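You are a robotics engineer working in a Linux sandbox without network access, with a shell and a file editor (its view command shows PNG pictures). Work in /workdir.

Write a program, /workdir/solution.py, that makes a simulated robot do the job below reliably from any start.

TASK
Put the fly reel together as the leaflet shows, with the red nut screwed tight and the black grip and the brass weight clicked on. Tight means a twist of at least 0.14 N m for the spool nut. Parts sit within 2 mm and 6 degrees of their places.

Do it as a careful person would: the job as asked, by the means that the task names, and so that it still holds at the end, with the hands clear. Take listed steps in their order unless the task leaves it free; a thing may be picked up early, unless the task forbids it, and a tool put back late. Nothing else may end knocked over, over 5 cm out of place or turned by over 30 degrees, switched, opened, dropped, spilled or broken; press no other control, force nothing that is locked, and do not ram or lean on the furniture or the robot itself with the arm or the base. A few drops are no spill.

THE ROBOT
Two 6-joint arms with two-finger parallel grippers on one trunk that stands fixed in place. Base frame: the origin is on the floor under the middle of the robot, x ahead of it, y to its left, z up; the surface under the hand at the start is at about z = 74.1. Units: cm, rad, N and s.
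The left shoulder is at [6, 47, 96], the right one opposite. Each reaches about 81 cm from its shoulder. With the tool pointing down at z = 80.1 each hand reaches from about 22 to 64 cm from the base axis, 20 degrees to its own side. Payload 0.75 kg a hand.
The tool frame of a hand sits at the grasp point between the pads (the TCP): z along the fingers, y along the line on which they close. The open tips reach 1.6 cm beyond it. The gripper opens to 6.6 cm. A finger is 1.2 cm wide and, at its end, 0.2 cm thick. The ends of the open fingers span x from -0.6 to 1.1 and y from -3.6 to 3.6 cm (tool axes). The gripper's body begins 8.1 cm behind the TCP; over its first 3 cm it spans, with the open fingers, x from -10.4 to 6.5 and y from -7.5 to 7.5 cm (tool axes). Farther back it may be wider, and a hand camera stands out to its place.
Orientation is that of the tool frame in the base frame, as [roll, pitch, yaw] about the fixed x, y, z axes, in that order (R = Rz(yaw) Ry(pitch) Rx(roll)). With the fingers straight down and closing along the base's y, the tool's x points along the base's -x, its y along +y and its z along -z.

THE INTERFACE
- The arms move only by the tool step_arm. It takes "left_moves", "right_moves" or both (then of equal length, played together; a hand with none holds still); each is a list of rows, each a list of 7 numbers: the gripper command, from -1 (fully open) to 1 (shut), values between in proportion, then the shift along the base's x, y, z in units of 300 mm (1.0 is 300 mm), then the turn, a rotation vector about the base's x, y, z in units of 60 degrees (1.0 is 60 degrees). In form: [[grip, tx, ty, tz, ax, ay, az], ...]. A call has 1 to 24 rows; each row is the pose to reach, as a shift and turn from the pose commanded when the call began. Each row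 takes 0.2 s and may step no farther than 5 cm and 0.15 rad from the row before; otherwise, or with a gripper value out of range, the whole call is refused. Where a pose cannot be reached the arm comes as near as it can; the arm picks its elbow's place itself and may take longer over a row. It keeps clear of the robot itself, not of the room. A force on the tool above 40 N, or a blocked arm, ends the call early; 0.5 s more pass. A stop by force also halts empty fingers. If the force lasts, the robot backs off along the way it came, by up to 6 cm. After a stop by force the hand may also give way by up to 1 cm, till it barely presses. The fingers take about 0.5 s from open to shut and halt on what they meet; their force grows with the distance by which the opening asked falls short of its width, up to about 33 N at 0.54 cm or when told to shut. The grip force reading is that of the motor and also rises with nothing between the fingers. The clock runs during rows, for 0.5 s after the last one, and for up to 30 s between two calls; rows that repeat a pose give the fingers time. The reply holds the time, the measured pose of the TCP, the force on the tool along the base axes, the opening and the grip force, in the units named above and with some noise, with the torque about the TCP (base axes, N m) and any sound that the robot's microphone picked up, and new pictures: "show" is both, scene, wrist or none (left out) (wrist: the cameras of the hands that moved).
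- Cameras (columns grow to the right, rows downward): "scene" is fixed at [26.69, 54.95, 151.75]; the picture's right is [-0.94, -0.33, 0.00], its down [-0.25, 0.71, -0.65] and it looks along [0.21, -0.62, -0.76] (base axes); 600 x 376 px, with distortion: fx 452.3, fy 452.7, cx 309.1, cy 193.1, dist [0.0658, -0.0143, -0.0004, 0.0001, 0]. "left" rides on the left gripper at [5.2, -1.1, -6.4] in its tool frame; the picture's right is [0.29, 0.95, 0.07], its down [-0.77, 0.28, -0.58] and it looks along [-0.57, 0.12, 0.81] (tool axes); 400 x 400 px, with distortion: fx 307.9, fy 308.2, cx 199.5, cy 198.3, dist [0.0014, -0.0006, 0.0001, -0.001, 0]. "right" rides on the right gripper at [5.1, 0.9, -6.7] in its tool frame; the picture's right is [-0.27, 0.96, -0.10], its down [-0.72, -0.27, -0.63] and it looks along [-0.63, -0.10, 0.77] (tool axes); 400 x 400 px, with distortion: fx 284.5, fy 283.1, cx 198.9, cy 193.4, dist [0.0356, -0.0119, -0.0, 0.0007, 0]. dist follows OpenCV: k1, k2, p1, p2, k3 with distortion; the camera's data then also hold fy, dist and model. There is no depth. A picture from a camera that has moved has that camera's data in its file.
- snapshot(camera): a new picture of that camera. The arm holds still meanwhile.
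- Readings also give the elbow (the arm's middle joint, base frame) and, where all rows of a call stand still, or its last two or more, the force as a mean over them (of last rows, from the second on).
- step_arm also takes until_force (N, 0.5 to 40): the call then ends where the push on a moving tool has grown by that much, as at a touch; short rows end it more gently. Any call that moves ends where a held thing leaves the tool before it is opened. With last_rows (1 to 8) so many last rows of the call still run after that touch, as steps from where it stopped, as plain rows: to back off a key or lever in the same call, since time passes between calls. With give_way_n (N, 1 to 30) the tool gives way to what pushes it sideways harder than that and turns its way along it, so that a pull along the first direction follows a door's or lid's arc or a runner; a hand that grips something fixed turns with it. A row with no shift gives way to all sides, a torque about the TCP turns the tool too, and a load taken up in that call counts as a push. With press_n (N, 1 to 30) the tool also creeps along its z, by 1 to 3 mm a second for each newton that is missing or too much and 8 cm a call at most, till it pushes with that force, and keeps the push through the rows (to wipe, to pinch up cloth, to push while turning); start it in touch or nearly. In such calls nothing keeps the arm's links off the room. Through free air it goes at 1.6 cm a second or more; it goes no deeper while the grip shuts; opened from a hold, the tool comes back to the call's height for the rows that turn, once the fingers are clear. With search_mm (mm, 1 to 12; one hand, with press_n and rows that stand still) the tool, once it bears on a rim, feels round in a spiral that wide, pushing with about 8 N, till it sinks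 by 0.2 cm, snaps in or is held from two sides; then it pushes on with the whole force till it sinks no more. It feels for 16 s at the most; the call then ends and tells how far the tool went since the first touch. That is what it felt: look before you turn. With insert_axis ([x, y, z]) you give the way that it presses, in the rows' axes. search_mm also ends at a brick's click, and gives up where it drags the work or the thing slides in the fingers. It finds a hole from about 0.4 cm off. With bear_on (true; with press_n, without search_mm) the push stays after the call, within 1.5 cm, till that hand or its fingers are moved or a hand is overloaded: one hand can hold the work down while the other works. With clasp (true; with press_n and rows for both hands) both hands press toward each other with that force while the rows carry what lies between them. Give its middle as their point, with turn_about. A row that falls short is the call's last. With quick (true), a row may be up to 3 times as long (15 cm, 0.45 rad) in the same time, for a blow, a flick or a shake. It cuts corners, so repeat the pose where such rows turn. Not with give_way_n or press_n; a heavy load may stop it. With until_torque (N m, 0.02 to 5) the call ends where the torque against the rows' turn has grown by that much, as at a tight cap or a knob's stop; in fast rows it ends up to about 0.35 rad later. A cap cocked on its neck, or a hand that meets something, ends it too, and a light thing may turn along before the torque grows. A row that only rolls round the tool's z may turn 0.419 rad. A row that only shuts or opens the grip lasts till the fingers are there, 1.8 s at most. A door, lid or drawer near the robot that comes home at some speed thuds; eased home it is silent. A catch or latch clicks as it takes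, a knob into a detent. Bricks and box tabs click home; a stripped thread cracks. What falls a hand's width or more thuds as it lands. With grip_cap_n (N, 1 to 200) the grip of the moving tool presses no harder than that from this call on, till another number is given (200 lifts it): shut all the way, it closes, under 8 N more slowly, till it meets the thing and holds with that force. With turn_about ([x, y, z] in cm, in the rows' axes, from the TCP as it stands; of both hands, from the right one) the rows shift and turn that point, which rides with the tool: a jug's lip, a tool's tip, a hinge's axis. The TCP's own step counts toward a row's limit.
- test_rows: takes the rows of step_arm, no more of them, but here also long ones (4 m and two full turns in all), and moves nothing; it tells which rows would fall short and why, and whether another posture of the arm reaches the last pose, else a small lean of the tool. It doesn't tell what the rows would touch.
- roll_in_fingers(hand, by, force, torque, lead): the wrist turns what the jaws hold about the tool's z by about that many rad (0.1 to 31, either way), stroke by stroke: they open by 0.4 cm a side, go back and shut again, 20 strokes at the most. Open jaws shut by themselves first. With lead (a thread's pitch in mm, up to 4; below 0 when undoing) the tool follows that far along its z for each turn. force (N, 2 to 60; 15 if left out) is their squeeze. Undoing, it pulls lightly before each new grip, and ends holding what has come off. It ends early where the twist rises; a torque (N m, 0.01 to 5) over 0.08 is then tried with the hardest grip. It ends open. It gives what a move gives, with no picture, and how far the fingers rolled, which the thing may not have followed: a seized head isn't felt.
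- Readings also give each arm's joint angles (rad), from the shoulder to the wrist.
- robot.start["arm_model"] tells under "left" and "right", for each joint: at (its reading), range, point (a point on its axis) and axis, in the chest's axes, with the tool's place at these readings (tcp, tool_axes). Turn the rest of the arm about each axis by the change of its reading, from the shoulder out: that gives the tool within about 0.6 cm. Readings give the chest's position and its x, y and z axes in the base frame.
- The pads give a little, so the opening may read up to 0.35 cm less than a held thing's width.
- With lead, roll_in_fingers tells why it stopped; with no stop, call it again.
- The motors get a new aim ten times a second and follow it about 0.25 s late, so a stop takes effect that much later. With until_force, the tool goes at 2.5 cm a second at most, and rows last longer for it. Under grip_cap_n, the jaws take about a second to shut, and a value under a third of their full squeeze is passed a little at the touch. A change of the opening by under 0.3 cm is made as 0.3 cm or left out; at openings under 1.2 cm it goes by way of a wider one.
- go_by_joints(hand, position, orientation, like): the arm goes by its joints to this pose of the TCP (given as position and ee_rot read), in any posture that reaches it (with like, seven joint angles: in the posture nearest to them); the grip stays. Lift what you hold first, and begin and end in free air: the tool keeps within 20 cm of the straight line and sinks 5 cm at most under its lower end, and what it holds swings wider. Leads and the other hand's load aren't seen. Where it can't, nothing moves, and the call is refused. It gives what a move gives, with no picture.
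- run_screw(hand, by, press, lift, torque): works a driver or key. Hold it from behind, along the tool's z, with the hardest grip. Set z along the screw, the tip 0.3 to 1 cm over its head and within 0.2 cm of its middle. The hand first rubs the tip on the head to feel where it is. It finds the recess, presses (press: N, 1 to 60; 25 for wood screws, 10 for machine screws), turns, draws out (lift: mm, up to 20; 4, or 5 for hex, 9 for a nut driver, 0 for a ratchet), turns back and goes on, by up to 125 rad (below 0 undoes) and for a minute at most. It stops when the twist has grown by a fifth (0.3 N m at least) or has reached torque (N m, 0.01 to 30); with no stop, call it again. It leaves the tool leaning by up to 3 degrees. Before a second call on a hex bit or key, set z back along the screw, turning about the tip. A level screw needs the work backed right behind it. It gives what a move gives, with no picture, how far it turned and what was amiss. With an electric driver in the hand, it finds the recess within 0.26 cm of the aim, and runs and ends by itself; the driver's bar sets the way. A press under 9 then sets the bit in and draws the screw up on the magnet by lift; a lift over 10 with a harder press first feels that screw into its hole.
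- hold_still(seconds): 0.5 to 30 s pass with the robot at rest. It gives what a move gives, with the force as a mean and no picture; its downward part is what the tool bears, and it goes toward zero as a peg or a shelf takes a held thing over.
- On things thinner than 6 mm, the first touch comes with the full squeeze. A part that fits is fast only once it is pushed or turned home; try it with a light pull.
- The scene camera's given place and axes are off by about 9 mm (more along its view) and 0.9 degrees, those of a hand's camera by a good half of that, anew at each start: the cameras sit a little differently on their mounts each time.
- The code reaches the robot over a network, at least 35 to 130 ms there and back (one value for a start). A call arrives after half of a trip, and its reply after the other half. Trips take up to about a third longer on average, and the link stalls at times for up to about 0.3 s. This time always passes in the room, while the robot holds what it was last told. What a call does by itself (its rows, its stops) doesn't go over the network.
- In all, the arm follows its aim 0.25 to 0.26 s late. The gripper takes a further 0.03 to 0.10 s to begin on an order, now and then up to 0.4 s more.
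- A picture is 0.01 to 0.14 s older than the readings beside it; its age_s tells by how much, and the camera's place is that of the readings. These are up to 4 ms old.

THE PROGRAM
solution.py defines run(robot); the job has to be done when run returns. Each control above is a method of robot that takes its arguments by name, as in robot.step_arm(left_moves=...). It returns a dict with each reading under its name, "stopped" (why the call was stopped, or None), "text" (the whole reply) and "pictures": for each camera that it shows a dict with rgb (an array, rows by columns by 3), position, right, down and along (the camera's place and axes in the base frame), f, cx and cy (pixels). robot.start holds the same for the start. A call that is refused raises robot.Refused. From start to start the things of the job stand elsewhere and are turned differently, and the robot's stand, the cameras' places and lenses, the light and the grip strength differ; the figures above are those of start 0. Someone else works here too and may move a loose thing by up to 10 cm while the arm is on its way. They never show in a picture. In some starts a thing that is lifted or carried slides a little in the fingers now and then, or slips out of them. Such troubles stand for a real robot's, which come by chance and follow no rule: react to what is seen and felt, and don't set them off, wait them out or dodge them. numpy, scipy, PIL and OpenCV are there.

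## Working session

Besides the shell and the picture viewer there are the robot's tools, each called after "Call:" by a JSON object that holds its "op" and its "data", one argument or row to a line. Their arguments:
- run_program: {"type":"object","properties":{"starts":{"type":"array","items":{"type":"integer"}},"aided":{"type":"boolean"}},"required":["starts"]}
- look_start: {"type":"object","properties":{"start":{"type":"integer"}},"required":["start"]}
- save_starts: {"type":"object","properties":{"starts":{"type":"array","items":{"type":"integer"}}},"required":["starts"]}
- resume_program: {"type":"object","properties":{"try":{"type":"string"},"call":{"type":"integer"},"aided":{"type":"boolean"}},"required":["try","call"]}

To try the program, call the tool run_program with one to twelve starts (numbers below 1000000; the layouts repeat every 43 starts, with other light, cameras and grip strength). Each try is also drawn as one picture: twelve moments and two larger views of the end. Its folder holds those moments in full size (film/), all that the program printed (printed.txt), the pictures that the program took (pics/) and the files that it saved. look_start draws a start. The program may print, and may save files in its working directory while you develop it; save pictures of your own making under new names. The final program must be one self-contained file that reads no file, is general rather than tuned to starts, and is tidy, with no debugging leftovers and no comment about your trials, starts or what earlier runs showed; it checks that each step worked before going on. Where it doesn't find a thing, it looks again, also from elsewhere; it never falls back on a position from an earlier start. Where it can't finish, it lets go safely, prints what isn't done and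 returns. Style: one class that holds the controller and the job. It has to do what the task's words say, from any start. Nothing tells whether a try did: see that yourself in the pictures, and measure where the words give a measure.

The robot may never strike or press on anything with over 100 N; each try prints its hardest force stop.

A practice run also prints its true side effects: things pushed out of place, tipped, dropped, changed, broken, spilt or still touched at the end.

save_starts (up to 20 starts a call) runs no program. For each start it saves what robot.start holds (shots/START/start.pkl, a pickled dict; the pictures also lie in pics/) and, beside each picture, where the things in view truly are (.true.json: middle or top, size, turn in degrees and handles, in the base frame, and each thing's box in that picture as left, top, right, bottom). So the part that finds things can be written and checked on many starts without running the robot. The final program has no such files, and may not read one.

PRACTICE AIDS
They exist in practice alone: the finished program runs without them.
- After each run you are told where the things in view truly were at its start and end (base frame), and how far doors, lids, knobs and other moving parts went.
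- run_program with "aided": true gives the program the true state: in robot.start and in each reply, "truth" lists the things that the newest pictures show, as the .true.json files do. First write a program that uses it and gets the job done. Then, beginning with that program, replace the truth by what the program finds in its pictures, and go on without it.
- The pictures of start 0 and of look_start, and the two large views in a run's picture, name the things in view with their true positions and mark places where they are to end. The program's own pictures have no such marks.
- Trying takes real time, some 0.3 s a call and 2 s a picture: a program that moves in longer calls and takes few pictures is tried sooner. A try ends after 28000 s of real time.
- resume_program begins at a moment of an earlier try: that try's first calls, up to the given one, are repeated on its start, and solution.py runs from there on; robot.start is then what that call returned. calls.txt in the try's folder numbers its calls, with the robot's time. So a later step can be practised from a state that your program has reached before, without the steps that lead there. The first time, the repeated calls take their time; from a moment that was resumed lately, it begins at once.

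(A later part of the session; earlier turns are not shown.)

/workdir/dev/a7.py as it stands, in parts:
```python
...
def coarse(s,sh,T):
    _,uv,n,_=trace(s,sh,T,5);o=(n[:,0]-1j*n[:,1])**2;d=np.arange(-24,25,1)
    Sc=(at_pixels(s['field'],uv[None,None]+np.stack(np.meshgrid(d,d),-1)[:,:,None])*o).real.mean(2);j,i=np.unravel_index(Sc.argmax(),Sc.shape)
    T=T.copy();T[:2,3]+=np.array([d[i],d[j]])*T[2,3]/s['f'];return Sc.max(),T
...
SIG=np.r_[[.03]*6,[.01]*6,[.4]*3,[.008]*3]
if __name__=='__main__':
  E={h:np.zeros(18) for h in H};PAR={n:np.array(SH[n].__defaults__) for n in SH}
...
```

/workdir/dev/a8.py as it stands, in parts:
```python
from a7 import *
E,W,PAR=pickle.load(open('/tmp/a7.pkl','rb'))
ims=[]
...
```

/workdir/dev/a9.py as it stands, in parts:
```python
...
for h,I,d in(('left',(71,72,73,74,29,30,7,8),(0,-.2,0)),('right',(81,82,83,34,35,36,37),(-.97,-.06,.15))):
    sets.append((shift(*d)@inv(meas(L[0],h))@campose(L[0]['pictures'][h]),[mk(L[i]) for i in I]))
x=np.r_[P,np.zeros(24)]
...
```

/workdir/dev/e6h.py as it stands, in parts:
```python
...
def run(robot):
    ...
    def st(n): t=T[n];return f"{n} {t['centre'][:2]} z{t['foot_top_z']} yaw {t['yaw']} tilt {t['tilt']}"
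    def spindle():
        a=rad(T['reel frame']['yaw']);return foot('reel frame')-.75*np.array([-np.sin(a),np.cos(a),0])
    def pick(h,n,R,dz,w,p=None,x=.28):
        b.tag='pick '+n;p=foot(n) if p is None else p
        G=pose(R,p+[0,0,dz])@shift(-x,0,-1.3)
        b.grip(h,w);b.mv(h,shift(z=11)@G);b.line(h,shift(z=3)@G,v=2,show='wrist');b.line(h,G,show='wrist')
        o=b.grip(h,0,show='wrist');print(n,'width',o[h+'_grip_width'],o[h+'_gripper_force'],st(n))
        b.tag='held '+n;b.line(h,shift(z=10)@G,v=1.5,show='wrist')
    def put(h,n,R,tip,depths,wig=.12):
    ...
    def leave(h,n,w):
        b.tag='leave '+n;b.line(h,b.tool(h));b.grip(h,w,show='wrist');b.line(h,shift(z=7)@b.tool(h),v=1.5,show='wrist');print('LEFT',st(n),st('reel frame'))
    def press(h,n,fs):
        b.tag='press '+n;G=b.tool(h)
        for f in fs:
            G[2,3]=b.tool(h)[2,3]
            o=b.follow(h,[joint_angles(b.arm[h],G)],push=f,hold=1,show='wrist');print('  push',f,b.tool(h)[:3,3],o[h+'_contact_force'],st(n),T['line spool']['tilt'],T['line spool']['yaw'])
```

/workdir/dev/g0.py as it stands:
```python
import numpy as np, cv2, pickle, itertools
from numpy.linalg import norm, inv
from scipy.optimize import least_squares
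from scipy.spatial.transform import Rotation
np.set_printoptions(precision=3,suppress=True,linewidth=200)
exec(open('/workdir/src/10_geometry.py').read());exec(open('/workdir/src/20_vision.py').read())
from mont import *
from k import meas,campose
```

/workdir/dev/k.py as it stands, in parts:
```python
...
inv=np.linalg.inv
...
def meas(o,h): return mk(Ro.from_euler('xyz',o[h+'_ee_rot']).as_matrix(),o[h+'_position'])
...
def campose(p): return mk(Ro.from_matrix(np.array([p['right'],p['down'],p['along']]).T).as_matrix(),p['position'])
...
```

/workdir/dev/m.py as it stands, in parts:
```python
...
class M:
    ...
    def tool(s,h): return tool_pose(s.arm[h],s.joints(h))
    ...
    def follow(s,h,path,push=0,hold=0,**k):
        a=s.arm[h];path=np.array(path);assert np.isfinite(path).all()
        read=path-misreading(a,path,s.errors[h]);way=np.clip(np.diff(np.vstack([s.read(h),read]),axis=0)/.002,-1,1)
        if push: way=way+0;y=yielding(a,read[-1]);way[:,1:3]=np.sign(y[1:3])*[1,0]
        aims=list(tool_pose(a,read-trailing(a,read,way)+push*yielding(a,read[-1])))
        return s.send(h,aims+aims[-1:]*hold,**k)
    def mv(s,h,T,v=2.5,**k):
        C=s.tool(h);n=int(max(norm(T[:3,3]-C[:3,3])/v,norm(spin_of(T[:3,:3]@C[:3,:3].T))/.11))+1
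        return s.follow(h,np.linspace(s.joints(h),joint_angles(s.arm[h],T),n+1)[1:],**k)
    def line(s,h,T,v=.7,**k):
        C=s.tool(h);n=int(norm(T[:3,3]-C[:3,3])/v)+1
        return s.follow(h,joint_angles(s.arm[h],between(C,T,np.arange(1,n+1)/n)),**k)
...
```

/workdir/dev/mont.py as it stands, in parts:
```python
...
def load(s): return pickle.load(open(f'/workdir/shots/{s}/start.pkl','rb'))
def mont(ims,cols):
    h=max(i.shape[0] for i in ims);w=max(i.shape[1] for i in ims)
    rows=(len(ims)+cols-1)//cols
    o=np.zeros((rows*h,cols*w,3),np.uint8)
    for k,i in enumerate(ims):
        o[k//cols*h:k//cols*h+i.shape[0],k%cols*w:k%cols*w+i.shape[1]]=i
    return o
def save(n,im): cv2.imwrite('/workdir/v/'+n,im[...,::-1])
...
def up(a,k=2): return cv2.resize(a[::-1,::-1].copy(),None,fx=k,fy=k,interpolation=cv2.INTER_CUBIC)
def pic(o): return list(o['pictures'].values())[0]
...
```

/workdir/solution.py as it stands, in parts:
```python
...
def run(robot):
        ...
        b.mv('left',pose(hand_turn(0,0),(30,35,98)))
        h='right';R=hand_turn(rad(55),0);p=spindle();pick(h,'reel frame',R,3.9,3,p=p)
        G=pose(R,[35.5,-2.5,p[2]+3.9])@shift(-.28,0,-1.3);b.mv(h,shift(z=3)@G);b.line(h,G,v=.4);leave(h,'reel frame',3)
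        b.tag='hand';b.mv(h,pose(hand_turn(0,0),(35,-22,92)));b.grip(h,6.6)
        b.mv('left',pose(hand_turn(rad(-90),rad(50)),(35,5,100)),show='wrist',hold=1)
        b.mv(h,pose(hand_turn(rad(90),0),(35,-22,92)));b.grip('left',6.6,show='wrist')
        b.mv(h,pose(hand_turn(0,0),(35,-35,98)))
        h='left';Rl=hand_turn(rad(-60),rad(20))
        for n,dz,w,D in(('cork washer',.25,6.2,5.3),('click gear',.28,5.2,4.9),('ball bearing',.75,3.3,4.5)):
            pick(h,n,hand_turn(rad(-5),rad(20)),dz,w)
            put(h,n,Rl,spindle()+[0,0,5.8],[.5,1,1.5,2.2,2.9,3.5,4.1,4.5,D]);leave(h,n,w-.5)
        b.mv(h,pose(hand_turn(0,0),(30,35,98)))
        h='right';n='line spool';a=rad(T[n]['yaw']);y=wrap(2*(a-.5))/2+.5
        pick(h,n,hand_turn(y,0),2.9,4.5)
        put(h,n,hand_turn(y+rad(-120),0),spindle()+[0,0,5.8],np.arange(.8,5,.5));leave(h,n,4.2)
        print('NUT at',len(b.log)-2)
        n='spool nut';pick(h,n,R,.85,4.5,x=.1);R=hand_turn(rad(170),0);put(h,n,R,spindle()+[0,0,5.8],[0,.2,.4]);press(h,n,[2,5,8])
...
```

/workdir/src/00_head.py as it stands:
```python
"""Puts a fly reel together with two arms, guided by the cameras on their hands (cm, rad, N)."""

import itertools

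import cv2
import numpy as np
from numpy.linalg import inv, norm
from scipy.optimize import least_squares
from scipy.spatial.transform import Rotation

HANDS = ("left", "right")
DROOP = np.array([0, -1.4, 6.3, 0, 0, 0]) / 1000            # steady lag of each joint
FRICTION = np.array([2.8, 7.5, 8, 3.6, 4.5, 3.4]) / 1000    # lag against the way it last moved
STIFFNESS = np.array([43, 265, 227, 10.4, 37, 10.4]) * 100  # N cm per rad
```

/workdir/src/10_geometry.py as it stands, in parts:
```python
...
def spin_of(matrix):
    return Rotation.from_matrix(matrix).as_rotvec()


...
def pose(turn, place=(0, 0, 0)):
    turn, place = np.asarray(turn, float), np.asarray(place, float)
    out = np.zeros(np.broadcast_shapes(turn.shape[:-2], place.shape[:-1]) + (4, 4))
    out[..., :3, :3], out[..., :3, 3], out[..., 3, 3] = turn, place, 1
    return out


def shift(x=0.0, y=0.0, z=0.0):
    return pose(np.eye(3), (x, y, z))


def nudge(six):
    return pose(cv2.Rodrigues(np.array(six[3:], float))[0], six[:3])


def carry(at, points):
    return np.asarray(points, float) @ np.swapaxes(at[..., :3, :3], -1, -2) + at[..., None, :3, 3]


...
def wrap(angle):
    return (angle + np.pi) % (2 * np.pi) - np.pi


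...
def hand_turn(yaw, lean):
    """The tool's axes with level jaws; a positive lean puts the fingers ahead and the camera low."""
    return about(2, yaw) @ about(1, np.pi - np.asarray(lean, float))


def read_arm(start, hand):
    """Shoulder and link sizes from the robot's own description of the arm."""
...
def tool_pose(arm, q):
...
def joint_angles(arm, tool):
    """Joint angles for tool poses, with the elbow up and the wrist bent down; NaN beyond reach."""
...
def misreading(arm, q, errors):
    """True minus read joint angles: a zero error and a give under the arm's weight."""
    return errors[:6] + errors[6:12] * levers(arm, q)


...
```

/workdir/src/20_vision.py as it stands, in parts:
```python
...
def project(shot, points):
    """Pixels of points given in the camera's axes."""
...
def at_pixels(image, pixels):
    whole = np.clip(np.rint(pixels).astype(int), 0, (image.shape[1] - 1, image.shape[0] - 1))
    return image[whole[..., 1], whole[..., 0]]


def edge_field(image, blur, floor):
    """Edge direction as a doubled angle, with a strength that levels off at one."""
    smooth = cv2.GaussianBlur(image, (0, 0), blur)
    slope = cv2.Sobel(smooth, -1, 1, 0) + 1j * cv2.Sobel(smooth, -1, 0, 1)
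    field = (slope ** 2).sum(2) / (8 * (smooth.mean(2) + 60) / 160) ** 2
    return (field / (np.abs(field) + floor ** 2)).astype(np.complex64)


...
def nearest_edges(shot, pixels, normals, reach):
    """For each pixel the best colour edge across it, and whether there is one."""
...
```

View /workdir/v/a.png

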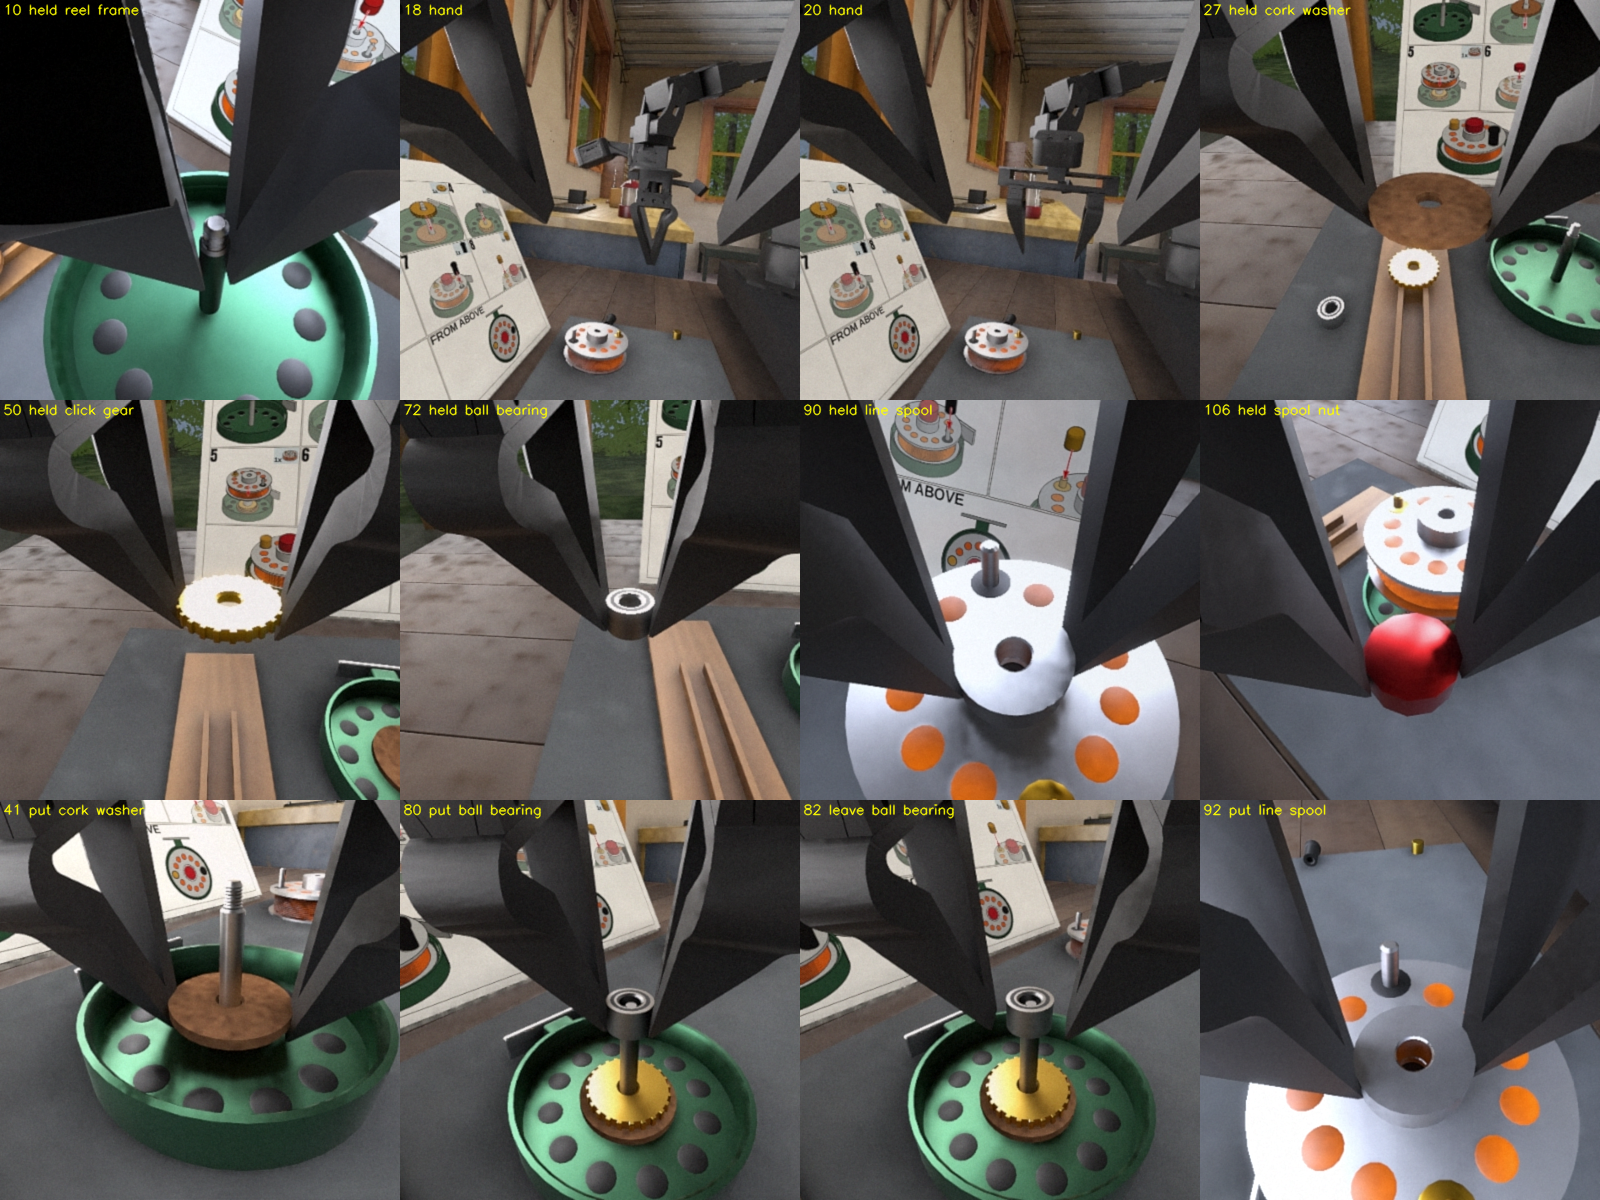

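```bash
cd /workdir/dev && cat > fing.py <<'E'
from g0 import *
FP=np.array([-.21,.78,.02,1.67,-1.9,.5,1.34,1.35,.2])
def lines(P,w):
    x0,x1,y0,z0,xB,yB,xC,yC,yt=P;o=[]
    for sg in(-1,1):
        f=lambda x,y,z:(x,sg*(w/2+y),z)
        for a,b,n,l,h in((f(x0,y0,z0),f(x1,y0,z0),12,.12,.8),(f(x0,y0,z0),f(xB,yB,-3),25,.04,1),(f(x1,yt,z0),f(xC,yC,-1),25,.04,1)):
            a,b=np.array(a),np.array(b);t=np.linspace(l,h,n)[:,None];o.append(np.c_[a+t*(b-a),0*t+(b-a)])
    o=np.vstack(o);return o[:,:3],o[:,3:]
def mk(o):
    s=dict(pic(o));s['image']=cv2.GaussianBlur(s['rgb'].astype(np.float32),(0,0),.6);s['w']=o[o['hand']+'_grip_width'];s['field']=edge_field(s['image'],2,2);s['clear']=np.ones((400,400),bool);return s
def uvn(s,C,P):
    X,T=lines(P,s['w']);uv=project(s,carry(inv(C),X));t=project(s,carry(inv(C),X+.001*T))-uv;return uv,t[...,::-1]*(1,-1)/norm(t,axis=-1)[...,None]
def obs(s,C,P,r):
    uv,n=uvn(s,C,P);e,ok=nearest_edges(s,uv,n,r);ok&=(uv>3).all(1)&(uv<396).all(1);return e,n,ok
def fitmount(C,S,P=FP,R=1.3):
    g=np.arange(-R,R+.01,.1);D=np.array(list(itertools.product(g,g,g)));Cs=pose(np.eye(3),D)@C;sc=0
    for s in S:
        uv,n=uvn(s,Cs,P);sc=sc+(at_pixels(s['field'],uv)*(n[...,0]-1j*n[...,1])**2).real.mean(1)
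    C=Cs[sc.argmax()];x=np.zeros(6)
    for r in(5,3,2):
        O=[obs(s,C@nudge(x),P,r) for s in S]
        f=least_squares(lambda x:np.concatenate([((uvn(s,C@nudge(x),P)[0]-e)*n).sum(1)[ok] for s,(e,n,ok) in zip(S,O)]+[x[3:]/.008]*10),x,loss='cauchy',f_scale=r/4);x=f.x
    return C@nudge(x),np.median(abs(f.fun))
if __name__=='__main__':
    L=pickle.load(open('/workdir/runs/011_start5/log.pkl','rb'));E,W,PAR=pickle.load(open('/tmp/a7.pkl','rb'))
    from a7 import SH,fit,coarse
    for h,I in(('left',(18,24,27,47,50,69,72,82)),('right',(7,10,87,90,103,106))):
        C0=inv(meas(L[0],h))@campose(L[0]['pictures'][h]);C,r=fitmount(C0,[mk(L[i]) for i in I if L[i]['pictures']])
        print(h,C0[:3,3],'a7',(C0@nudge(E[h][12:]))[:3,3],'fingers',C[:3,3],np.degrees(spin_of(C0[:3,:3].T@C[:3,:3])),r)
        if h=='left':
            for i,n in((27,'cork washer'),(41,'cork washer'),(50,'click gear')):
                s=mk(L[i]);sc,T=max((coarse(s,SH[n](),inv(C)@pose(hand_turn(0,.35).T,(0,0,z))) for z in np.arange(0,2,.1)),key=lambda a:a[0]);print(n,sc,(C@T)[:3,3],(C@fit(s,SH[n](),T))[:3,3])
            CL=C
    # hand outline
    o=L[18];s=pic(o);A={h:read_arm(L[0],h) for h in E};tp=lambda h,o:(lambda q:tool_pose(A[h],q+misreading(A[h],q,E[h])))(joint_angles(A[h],meas(o,h)))
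    ims=[]
    for i,ax in((18,0),(20,1)):
        o=L[i];g=np.mgrid[-30:4:.04,-16:12:.04];P=np.zeros(g.shape[1:]+(3,));P[...,ax]=g[1];P[...,2]=g[0]
        uv=project(s,carry(inv(tp('left',o)@CL)@tp('right',o),P.reshape(-1,3))).reshape(g.shape[1:]+(2,)).astype(np.float32)
        im=np.clip(cv2.remap(pic(o)['rgb'],uv,None,cv2.INTER_CUBIC)*1.8,0,255).astype(np.uint8);im[::50,::3]=255;im[::3,::50]=255;im[750]=(255,0,0);im[:,400]=(255,0,0);ims.append(im)
    save('a.png',mont(ims,2))
E
python fing.py
cd /workdir; cat > dev/e7.py <<'E'
    L=pickle.load(open('/workdir/runs/011_start5/log.pkl','rb'));N=77
    for o in L[1:N+1]:
        b.aim[o['hand']]=o['cmd']
        for t in o.get('truth') or []:T[t['name']]=t
    for t in L[0]['truth']:T.setdefault(t['name'],t)
    print(L[N]['left_position'],robot.start['left_position'])
    try:
        h='left';n='ball bearing';press(h,n,[4,6,8,10,12,14,16,18]);G=b.tool(h)
        for k in range(9):
            if foot(n)[2]<75.95:break
            press(h,n,[16])
        leave(h,n,3)
        b.mv(h,pose(hand_turn(0,0),(30,35,98)));print('SPOOL at',len(b.log)-2)
        h='right';n='line spool';a=rad(T[n]['yaw']);y=wrap(2*(a-.5))/2+.5
        pick(h,n,hand_turn(y,0),2.9,4.5)
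        put(h,n,hand_turn(y+rad(-120),0),spindle()+[0,0,5.8],np.arange(.8,5,.5));leave(h,n,4.2)
        print('NUT at',len(b.log)-2);R=hand_turn(rad(55),0)
        n='spool nut';pick(h,n,R,.85,4.5,x=.1);R=hand_turn(rad(170),0);put(h,n,R,spindle()+[0,0,5.8],[0,.2,.4]);press(h,n,[2,5,8])
        print('ROLL at',len(b.log)-2)
    finally:
        pickle.dump(b.log,open('log.pkl','wb'))
E
cat src/00_head.py src/10_geometry.py dev/m.py dev/e6h.py dev/e7.py > solution.py; python -c "import solution"
```

```text
left [ 5.592 -0.871 -6.504] a7 [ 6.569 -1.016 -6.8  ] fingers [ 6.249 -1.131 -7.445] [-0.183  0.024  0.111] 0.22322111619874602
cork washer 0.6553727074148948 [-0.06   0.007  1.25 ] [ 0.112 -0.018  0.927]
cork washer 0.7674577054623095 [-0.09   0.011  1.225] [ 0.208 -0.049  0.789]
click gear 0.8238527680827873 [0.125 0.023 0.993] [ 0.36  -0.047  0.657]
right [ 4.851  1.133 -6.278] a7 [ 3.884  1.069 -6.127] fingers [ 3.869  1.12  -6.229] [-0.067 -0.133  0.183] 0.28925731662452914
```

View /workdir/v/a.png

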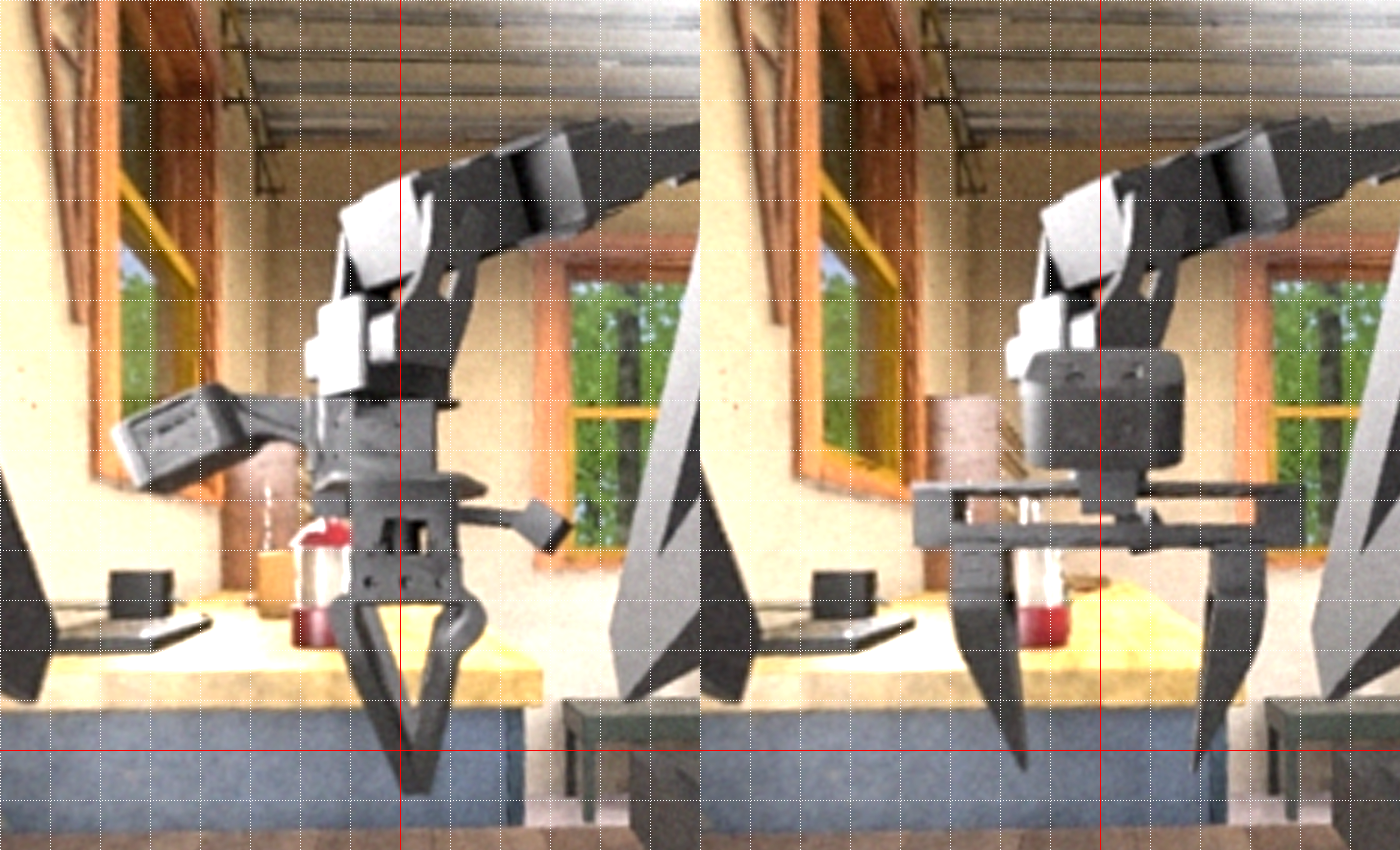

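Call:
{"op": "resume_program", "data": {
  "try": "011_start5",
  "call": 76,
  "aided": true
}}

```text
start 5: the program ran to its end; ended at 245 s after 53 calls; force stops 0; side effects: reel nut is still touched; picture: runs/012_start5/film.png
truly, at the start (base frame, cm): reel frame middle [36.2, -8.0, 77.5], turned -88.0 degrees; cork washer middle [27.6, 7.9, 76.3], turned -78.0 degrees; click gear middle [34.1, 8.7, 76.4], turned -85.0 degrees; ball bearing middle [30.2, 14.2, 75.2], turned -7.0 degrees; line spool middle [41.4, -24.6, 76.7], turned 32.0 degrees; spool nut middle [26.6, -8.1, 75.3], turned -52.0 degrees; crank grip middle [40.9, -33.7, 75.4], turned 83.0 degrees; counterweight middle [29.0, -34.0, 75.2], turned -147.0 degrees; washer rest middle [34.1, 8.7, 75.4], turned 95.0 degrees; rubber work mat middle [35.0, -8.1, 74.5], turned -88.0 degrees; fly reel leaflet middle [60.5, -7.9, 87.6], turned -91.0 degrees
truly, at the end (base frame, cm): reel frame middle [36.1, -2.6, 77.5], turned -97.0 degrees; cork washer middle [35.4, -2.6, 75.2], turned -136.0 degrees; click gear middle [35.4, -2.6, 75.7], turned -137.0 degrees; ball bearing middle [35.4, -2.5, 79.2], turned -58.0 degrees; line spool middle [35.6, -2.4, 80.7], turned -87.0 degrees; spool nut middle [35.5, -2.4, 82.9], turned 63.0 degrees; crank grip middle [41.0, -33.7, 75.4], turned 17.0 degrees; counterweight middle [29.0, -34.0, 75.2], turned -147.0 degrees; rubber work mat middle [35.0, -8.1, 74.5], turned -88.0 degrees; washer rest middle [34.1, 8.7, 75.4], turned 95.0 degrees; fly reel leaflet middle [60.5, -7.9, 87.6], turned -91.0 degrees
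] yaw -58.0 tilt 8 0 32.0
  push 16 [35.25 -2.22 81.63] [7.7, -12.1, 16.0] ball bearing [35.3, -2.6] z[79.2, 80.7] yaw -58.0 tilt 8 0 32.0
  push 16 [35.24 -2.21 81.62] [6.5, -10.1, 15.1] ball bearing [35.3, -2.6] z[79.2, 80.7] yaw -58.0 tilt 8 0 32.0
  push 16 [35.25 -2.18 81.63] [6.3, -10.1, 15.0] ball bearing [35.3, -2.6] z[79.2, 80.7] yaw -58.0 tilt 8 0 32.0
  push 16 [35.25 -2.17 81.63] [5.2, -9.4, 14.3] ball bearing [35.3, -2.6] z[79.2, 80.7] yaw -58.0 tilt 8 0 32.0
  push 16 [35.23 -2.14 81.6 ] [11.8, -18.1, 15.9] ball bearing [35.3, -2.5] z[79.2, 80.7] yaw -58.0 tilt 9 0 32.0
  push 16 [35.22 -2.13 81.58] [11.9, -17.2, 16.4] ball bearing [35.3, -2.5] z[79.1, 80.7] yaw -58.0 tilt 9 0 32.0
  push 16 [35.22 -2.12 81.56] [11.5, -17.3, 16.2] ball bearing [35.3, -2.5] z[79.1, 80.6] yaw -58.0 tilt 9 0 32.0
LEFT ball bearing [35.3, -2.5] z[79.1, 80.6] yaw -58.0 tilt 9 reel frame [36.1, -2.7] z[74.6, 80.4] yaw -97.0 tilt 0
SPOOL at 21
line spool width 2.96 33.2 line spool [41.4, -24.6] z[74.6, 78.8] yaw 32.0 tilt 0
  -0.80 0 [-0.13  0.04 -0.18] part-tip [-0.16  0.01 -1.  ] tilt 1 [36.0, -2.8] [-1.2, 0.3, 2.5]
  -1.30 0 [-0.06  0.03  0.11] part-tip [-0.06  0.01 -1.2 ] tilt 1 [36.0, -2.8] [5.1, 9.5, 7.2]
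  -1.80 0 [-0.05  0.06  0.6 ] part-tip [-0.06  0.01 -1.2 ] tilt 1 [36.1, -2.8] [-1.7, -2.4, 12.3]
  -1.70 1 [-0.    0.09  0.47] part-tip [ 0.04  0.11 -1.2 ] tilt 1 [36.1, -2.7] [6.2, 9.5, 4.0]
  -1.72 2 [0.04 0.17 0.53] part-tip [ 0.14  0.11 -1.2 ] tilt 1 [36.2, -2.6] [8.3, 12.1, 2.6]
  -1.69 3 [0.02 0.12 0.48] part-tip [ 0.04  0.11 -1.3 ] tilt 1 [36.1, -2.6] [10.2, 14.8, -0.5]
LEFT line spool [35.4, -2.5] z[79.1, 83.6] yaw -88.0 tilt 1 reel frame [36.1, -2.6] z[74.6, 80.4] yaw -97.0 tilt 0
NUT at 38
spool nut width 2.55 33.1 spool nut [26.6, -8.1] z[74.6, 76.0] yaw -52.0 tilt 0
  -0.00 0 [0.35 0.33 1.64] part-tip [0.34 0.31 1.6 ] tilt 8 [36.1, -2.6] [-6.8, -11.7, 16.1]
  1.14 1 [0.15 0.14 0.54] part-tip [0.14 0.11 1.6 ] tilt 8 [36.1, -2.6] [2.2, 2.9, 1.6]
  1.18 2 [0.05 0.18 0.47] part-tip [0.04 0.21 1.6 ] tilt 8 [36.1, -2.6] [10.0, 15.8, 1.9]
  1.15 3 [0.13 0.13 0.5 ] part-tip [0.14 0.11 1.6 ] tilt 7 [36.1, -2.6] [9.0, 14.6, 0.8]
  push 2 [35.66 -2.36 84.04] [2.8, 5.0, 9.1] spool nut [35.5, -2.4] z[82.0, 83.8] yaw 63.0 tilt 7 7 -87.0
  push 5 [35.66 -2.36 84.02] [0.2, 1.5, 12.8] spool nut [35.5, -2.4] z[82.0, 83.8] yaw 63.0 tilt 7 7 -87.0
  push 8 [35.66 -2.36 84.02] [-0.6, -0.3, 12.5] spool nut [35.5, -2.4] z[82.0, 83.8] yaw 63.0 tilt 7 7 -87.0
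ROLL at 53
```

```bash
cd /workdir && head -12 runs/012_start5/printed.txt | cut -c1-150 | sed 's/ball bearing//'; sed -n 74,80p runs/011_start5/calls.txt
```

```text
[35.37, -2.44, 80.88] [35.38, -2.44, 80.86]
  push 4 [35.5  -2.54 81.91] [3.7, -5.4, 10.2]  [35.6, -2.8] z[79.5, 80.7] yaw -61.0 tilt 1 0 32.0
  push 6 [35.51 -2.52 81.9 ] [1.6, -0.8, 9.2]  [35.6, -2.8] z[79.5, 80.7] yaw -61.0 tilt 1 0 32.0
  push 8 [35.47 -2.49 81.89] [2.3, -0.9, 9.5]  [35.5, -2.8] z[79.5, 80.7] yaw -61.0 tilt 1 0 32.0
  push 10 [35.46 -2.48 81.88] [5.5, -7.5, 12.9]  [35.5, -2.8] z[79.5, 80.7] yaw -61.0 tilt 1 0 32.0
  push 12 [35.41 -2.47 81.88] [2.4, -0.9, 11.8]  [35.5, -2.8] z[79.4, 80.7] yaw -61.0 tilt 2 0 32.0
  push 14 [35.41 -2.46 81.87] [5.6, -10.3, 15.4]  [35.5, -2.7] z[79.4, 80.7] yaw -61.0 tilt 2 0 32.0
  push 16 [35.39 -2.44 81.85] [9.6, -14.8, 18.1]  [35.5, -2.7] z[79.4, 80.7] yaw -60.0 tilt 3 0 32.0
  push 18 [35.35 -2.35 81.79] [4.8, -5.8, 15.1]  [35.4, -2.7] z[79.3, 80.7] yaw -60.0 tilt 5 0 32.0
  push 16 [35.27 -2.25 81.65] [7.7, -11.7, 15.2]  [35.4, -2.6] z[79.2, 80.7] yaw -59.0 tilt 8 0 32.0
  push 16 [35.25 -2.23 81.64] [6.9, -11.5, 15.0]  [35.3, -2.6] z[79.2, 80.7] yaw -58.0 tilt 8 0 32.0
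  push 16 [35.25 -2.22 81.63] [7.7, -12.1, 16.0]  [35.3, -2.6] z[79.2, 80.7] yaw -58.0 tilt 8 0 32.0
74 143.0 s step_arm
75 144.2 s step_arm
76 145.6 s step_arm
77 150.2 s step_arm
78 154.8 s step_arm
79 159.4 s step_arm
80 160.2 s step_arm
```

```bash
cd /workdir; cat > dev/res.py <<'E'
    def resume(name,N):
        L=pickle.load(open(f'/workdir/runs/{name}/log.pkl','rb'))
        for o in L[:N+1]:
            b.aim[o['hand']]=o['cmd']
            for t in o.get('truth') or []:T[t['name']]=t
        import json,glob
        for f in glob.glob('/workdir/shots/5/pics/*.true.json'):
            d=json.load(open(f))
            for t in (d if isinstance(d,list) else d['things']):T.setdefault(t['name'],t)
        print(L[N]['time_s'],robot.start['time_s'])
E
cat > dev/e7.py <<'E'
    resume('011_start5',72)
    try:
        h='left';n='ball bearing';Rl=b.tool(h)[:3,:3];Rl=hand_turn(rad(-60),rad(20))
        put(h,n,Rl,np.array([33,-13,74.6]),[0]);leave(h,n,3);b.mv(h,pose(hand_turn(0,0),(30,35,98)))
        h='right';R=hand_turn(rad(55),0);pick(h,n,R,.8,3.3);tip=spindle()+[0,0,5.8]
        G=put(h,n,R,tip,[.4]);print('AT',len(b.log)-1)
        for dx,dy in((0,0),(.1,0),(-.1,0),(0,.1),(0,-.1),(0,0)):
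            for z in(-.5,-.8,-1.1,-1.4,-1.7,-2.2):
                o=b.line(h,shift(dx,dy,z)@G,v=.15,show='wrist');e=b.tool(h)[:3,3]-G[:3,3]-[dx,dy,z]
                print(dx,dy,z,e,foot(n)-spindle()-[0,0,5.8],T[n]['tilt'],o[h+'_contact_force'])
                if e[2]>.3:break
            b.line(h,shift(z=-.3)@G,v=.3,show='wrist');print('up',st('reel frame'),st(n))
            if foot('reel frame')[2]>74.9:break
    finally:
        pickle.dump(b.log,open('log.pkl','wb'))
E
cat src/00_head.py src/10_geometry.py dev/m.py dev/e6h.py dev/res.py dev/e7.py > solution.py; python -c "import solution"
cd dev; python - <<'E'
from g0 import *
L=pickle.load(open('/workdir/runs/011_start5/log.pkl','rb'))
c=lambda i,x,y,r=60:cv2.resize(up(pic(L[i])['rgb'],1)[y-r:y+r,x-r:x+r],None,fx=4,fy=4,interpolation=cv2.INTER_CUBIC)
save('a.png',mont([c(41,232,125),c(82,230,210),c(72,230,205)],3))
E
```

```text
(no output)
```

View /workdir/v/a.png

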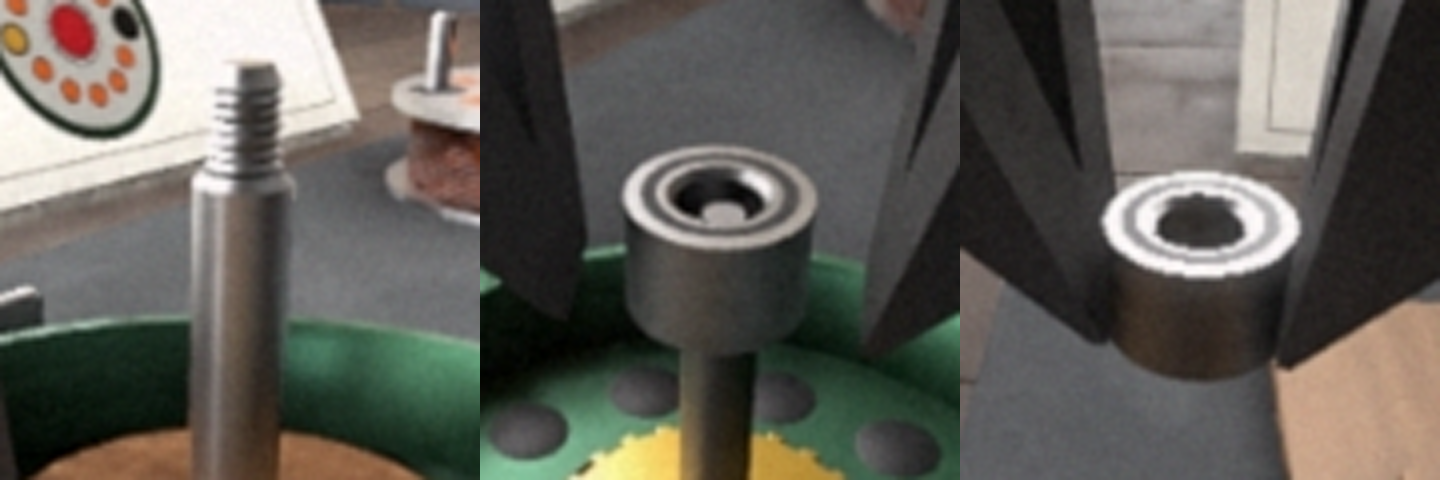

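Call:
{"op": "resume_program", "data": {
  "try": "011_start5",
  "call": 71,
  "aided": true
}}

```text
start 5: the program ran to its end; ended at 183 s after 31 calls; force stops 0; side effects: reel bearing is still touched; picture: runs/013_start5/film.png
truly, at the start (base frame, cm): reel frame middle [36.2, -8.0, 77.5], turned -88.0 degrees; cork washer middle [27.6, 7.9, 76.3], turned -78.0 degrees; click gear middle [34.1, 8.7, 76.4], turned -85.0 degrees; ball bearing middle [30.2, 14.2, 75.2], turned -7.0 degrees; line spool middle [41.4, -24.6, 76.7], turned 32.0 degrees; spool nut middle [26.6, -8.1, 75.3], turned -52.0 degrees; crank grip middle [40.9, -33.7, 75.4], turned 83.0 degrees; counterweight middle [29.0, -34.0, 75.2], turned -147.0 degrees; washer rest middle [34.1, 8.7, 75.4], turned 95.0 degrees; rubber work mat middle [35.0, -8.1, 74.5], turned -88.0 degrees; fly reel leaflet middle [60.5, -7.9, 87.6], turned -91.0 degrees
truly, at the end (base frame, cm): reel frame middle [36.1, -2.8, 78.0], turned -97.0 degrees; cork washer middle [35.4, -2.8, 75.6], turned -136.0 degrees; click gear middle [35.4, -2.8, 76.1], turned -137.0 degrees; ball bearing middle [35.4, -2.7, 80.5], turned -60.0 degrees; line spool middle [41.4, -24.6, 76.7], turned 32.0 degrees; spool nut middle [26.6, -8.1, 75.3], turned -52.0 degrees; crank grip middle [41.0, -33.7, 75.4], turned 17.0 degrees; counterweight middle [29.0, -34.0, 75.2], turned -147.0 degrees; rubber work mat middle [35.0, -8.1, 74.5], turned -88.0 degrees; washer rest middle [34.1, 8.7, 75.4], turned 95.0 degrees; fly reel leaflet middle [60.5, -7.9, 87.6], turned -91.0 degrees
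137.6 137.6
  0.00 0 [ 0.08  0.21 -0.01] part-tip [0.1 0.2 0. ] tilt 0 [36.2, -2.8] [-9.3, 22.8, 4.4]
LEFT ball bearing [33.0, -12.8] z[74.6, 75.8] yaw -61.0 tilt 0 reel frame [36.2, -2.8] z[74.6, 80.4] yaw -97.0 tilt 0
ball bearing width 1.67 33.0 ball bearing [33.1, -12.8] z[74.6, 75.8] yaw -61.0 tilt 0
  -0.40 0 [-0.08  0.02 -0.09] part-tip [-0.06  0.01 -0.5 ] tilt 0 [36.2, -2.8] [0.9, 1.1, 4.3]
AT 17
0 0 -0.5 [ 0.04  0.02 -0.05] [-0.06 -0.09 -0.5 ] 0 [2.9, 6.3, -0.5]
0 0 -0.8 [ 0.   -0.08 -0.03] [-0.06 -0.09 -0.8 ] 0 [4.5, 5.6, 3.6]
0 0 -1.1 [ 0.02 -0.    0.21] [ 0.04 -0.09 -0.9 ] 0 [-5.1, -8.8, 5.8]
0 0 -1.4 [0.05 0.03 0.51] [ 0.04 -0.09 -0.9 ] 0 [-3.0, -5.1, 10.5]
up reel frame [36.1, -2.9] z[74.8, 80.8] yaw -97.0 tilt 1 ball bearing [35.3, -2.9] z[79.8, 81.0] yaw -61.0 tilt 0
0.1 0 -0.5 [-0.07  0.08 -0.05] [-0.06 -0.09 -0.9 ] 1 [0.1, 1.6, -2.5]
0.1 0 -0.8 [-0.05 -0.06 -0.1 ] [ 0.04  0.01 -0.9 ] 1 [-5.2, -7.0, 1.1]
0.1 0 -1.1 [0.07 0.01 0.19] [ 0.04 -0.09 -0.9 ] 1 [-10.5, -15.0, 5.4]
0.1 0 -1.4 [0.1  0.05 0.44] [ 0.04  0.01 -1.  ] 1 [4.0, 6.0, 11.2]
up reel frame [36.1, -3.1] z[74.7, 80.8] yaw -97.0 tilt 1 ball bearing [35.4, -3.0] z[79.6, 80.8] yaw -60.0 tilt 0
-0.1 0 -0.5 [ 0.01 -0.04 -0.23] [ 0.04  0.01 -0.9 ] 1 [7.0, 11.0, -6.2]
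-0.1 0 -0.8 [-0.03 -0.07 -0.17] [ 0.04 -0.09 -1.  ] 1 [10.0, 16.0, -4.0]
-0.1 0 -1.1 [-0.03 -0.04  0.13] [ 0.04  0.01 -1.  ] 1 [-8.7, -13.6, 6.0]
-0.1 0 -1.4 [-0.    0.    0.42] [ 0.04  0.01 -1.  ] 1 [-2.4, -3.2, 9.6]
up reel frame [36.1, -2.8] z[75.0, 80.9] yaw -97.0 tilt 0 ball bearing [35.4, -2.7] z[79.8, 81.1] yaw -60.0 tilt 1
```

```bash
cd /workdir; cat > dev/e7.py <<'E'
    resume('011_start5',72)
    try:
        h='left';n='ball bearing';Rl=hand_turn(rad(-60),rad(20))
        put(h,n,Rl,np.array([33,-13,74.6]),[0]);leave(h,n,3);b.mv(h,pose(hand_turn(0,0),(30,35,98)))
        h='right';R=hand_turn(rad(55),0);pick(h,n,R,.65,3.3);tip=spindle()+[0,0,5.8]
        G=put(h,n,R,tip,[.4,.9]);print('AT',len(b.log)-1);f=6
        for k in range(30):
            z=G[2,3]=b.tool(h)[2,3]
            o=b.follow(h,[joint_angles(b.arm[h],G)],push=f,hold=1,show='wrist');print(f,b.tool(h)[:3,3]-G[:3,3],foot(n)-spindle(),T[n]['tilt'],o[h+'_contact_force'])
            if z-b.tool(h)[2,3]<.12:f+=3
            if f>30:break
        leave(h,n,3)
        print('SPOOL at',len(b.log)-1)
        n='line spool';a=rad(T[n]['yaw']);y=wrap(2*(a-.5))/2+.5
        pick(h,n,hand_turn(y,0),2.9,4.5)
        put(h,n,hand_turn(y+rad(-120),0),spindle()+[0,0,5.8],np.arange(.8,5,.5));press(h,n,[5,10,15,20]);leave(h,n,4.2)
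        print('NUT at',len(b.log)-1)
        n='spool nut';pick(h,n,R,.85,4.5,x=.1);R=hand_turn(rad(170),0);put(h,n,R,spindle()+[0,0,5.8],[0,.2,.4]);press(h,n,[2,5,8])
        print('ROLL at',len(b.log)-1)
    finally:
        pickle.dump(b.log,open('log.pkl','wb'))
E
cat src/00_head.py src/10_geometry.py dev/m.py dev/e6h.py dev/res.py dev/e7.py > solution.py; python -c "import solution"
```

```text
(no output)
```

Call:
{"op": "resume_program", "data": {
  "try": "011_start5",
  "call": 71,
  "aided": true
}}

```text
start 5: the program ran to its end; ended at 264 s after 80 calls; force stops 0; side effects: reel nut is still touched; picture: runs/014_start5/film.png
truly, at the start (base frame, cm): reel frame middle [36.2, -8.0, 77.5], turned -88.0 degrees; cork washer middle [27.6, 7.9, 76.3], turned -78.0 degrees; click gear middle [34.1, 8.7, 76.4], turned -85.0 degrees; ball bearing middle [30.2, 14.2, 75.2], turned -7.0 degrees; line spool middle [41.4, -24.6, 76.7], turned 32.0 degrees; spool nut middle [26.6, -8.1, 75.3], turned -52.0 degrees; crank grip middle [40.9, -33.7, 75.4], turned 83.0 degrees; counterweight middle [29.0, -34.0, 75.2], turned -147.0 degrees; washer rest middle [34.1, 8.7, 75.4], turned 95.0 degrees; rubber work mat middle [35.0, -8.1, 74.5], turned -88.0 degrees; fly reel leaflet middle [60.5, -7.9, 87.6], turned -91.0 degrees
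truly, at the end (base frame, cm): reel frame middle [36.2, -2.8, 77.5], turned -98.0 degrees; ball bearing middle [35.5, -2.7, 76.5], turned -55.0 degrees; line spool middle [35.5, -2.7, 78.1], turned -87.0 degrees; spool nut middle [35.5, -2.7, 81.0], turned 59.0 degrees; crank grip middle [41.0, -33.7, 75.4], turned 17.0 degrees; counterweight middle [29.0, -34.0, 75.2], turned -147.0 degrees; rubber work mat middle [35.0, -8.1, 74.5], turned -88.0 degrees; washer rest middle [34.1, 8.7, 75.4], turned 95.0 degrees; fly reel leaflet middle [60.5, -7.9, 87.6], turned -91.0 degrees

line spool width 3.0 33.0 line spool [41.4, -24.6] z[74.6, 78.8] yaw 32.0 tilt 0
  -0.80 0 [-0.16 -0.04 -0.43] part-tip [-0.16 -0.09 -1.2 ] tilt 1 [36.2, -2.8] [-0.4, -0.1, 2.6]
  -1.30 0 [-0.08 -0.07 -0.14] part-tip [-0.06 -0.09 -1.4 ] tilt 0 [36.2, -2.8] [4.4, 8.3, -3.5]
  -1.80 0 [ 0.04  0.02 -0.2 ] part-tip [ 0.04  0.01 -2.  ] tilt 1 [36.2, -2.8] [0.3, -0.4, 2.6]
  -2.30 0 [-0.07  0.03 -0.05] part-tip [-0.06  0.01 -2.3 ] tilt 0 [36.2, -2.8] [1.5, 2.7, 3.5]
  -2.80 0 [ 0.04  0.07 -0.06] part-tip [ 0.04  0.01 -2.9 ] tilt 1 [36.2, -2.8] [-0.8, 0.6, 2.4]
  -3.30 0 [-0.01 -0.03 -0.15] part-tip [-0.06 -0.09 -3.5 ] tilt 0 [36.2, -2.8] [0.2, -0.3, 3.3]
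  -3.80 0 [-0.02 -0.04 -0.2 ] part-tip [-0.06 -0.09 -4.  ] tilt 0 [36.2, -2.8] [-0.8, -2.8, 3.2]
  -4.30 0 [-0.04 -0.06 -0.03] part-tip [-0.06 -0.09 -4.3 ] tilt 0 [36.2, -2.8] [2.0, 2.8, 2.9]
  -4.80 0 [-0.03  0.01  0.33] part-tip [-0.06  0.01 -4.5 ] tilt 0 [36.1, -2.9] [-1.6, -1.3, 7.9]
  -4.80 1 [-0.02  0.04  0.37] part-tip [-0.06  0.01 -4.4 ] tilt 1 [36.2, -2.8] [4.9, 7.8, -0.5]
  -4.80 2 [0.02 0.13 0.31] part-tip [ 0.04  0.11 -4.5 ] tilt 1 [36.2, -2.7] [9.0, 15.3, 0.1]
  -4.80 3 [0.02 0.14 0.31] part-tip [ 0.04  0.11 -4.5 ] tilt 1 [36.3, -2.7] [11.0, 14.9, -2.3]
  push 5 [35.5  -2.89 80.06] [-4.3, -6.7, 8.4] line spool [35.5, -2.6] z[75.9, 80.2] yaw -88.0 tilt 1 1 -88.0
  push 10 [35.5  -2.89 80.05] [1.5, 1.9, 15.2] line spool [35.5, -2.6] z[75.9, 80.2] yaw -88.0 tilt 1 1 -88.0
  push 15 [35.51 -2.88 80.04] [2.0, 4.4, 19.4] line spool [35.5, -2.6] z[75.9, 80.2] yaw -88.0 tilt 1 1 -88.0
  push 20 [35.51 -2.88 80.02] [5.1, 7.7, 22.7] line spool [35.5, -2.6] z[75.9, 80.2] yaw -88.0 tilt 0 0 -88.0
LEFT line spool [35.5, -2.6] z[76.0, 80.2] yaw -88.0 tilt 0 reel frame [36.2, -2.7] z[74.6, 80.4] yaw -97.0 tilt 0
NUT at 67
spool nut width 2.55 32.6 spool nut [26.6, -8.1] z[74.6, 76.0] yaw -52.0 tilt 0
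  -0.00 0 [-0.07 -0.14 -0.31] part-tip [-0.06 -0.09 -0.1 ] tilt 0 [36.2, -2.8] [-4.4, -6.4, 1.8]
  -0.20 0 [ 0.   -0.1  -0.13] part-tip [-0.06 -0.09 -0.1 ] tilt 1 [36.2, -2.8] [10.5, 15.8, -2.5]
  -0.40 0 [ 0.   -0.08  0.05] part-tip [ 0.04 -0.09 -0.2 ] tilt 0 [36.2, -2.8] [2.1, 3.4, 1.5]
  push 2 [35.35 -2.57 81.99] [4.5, 7.0, 11.0] spool nut [35.5, -2.7] z[80.2, 81.7] yaw 59.0 tilt 0 0 -87.0
  push 5 [35.35 -2.57 81.99] [-0.5, 1.9, 9.4] spool nut [35.5, -2.7] z[80.2, 81.7] yaw 59.0 tilt 0 0 -87.0
  push 8 [35.34 -2.57 81.99] [-3.1, -6.6, 11.0] spool nut [35.5, -2.7] z[80.2, 81.7] yaw 59.0 tilt 0 0 -87.0
ROLL at 81
```

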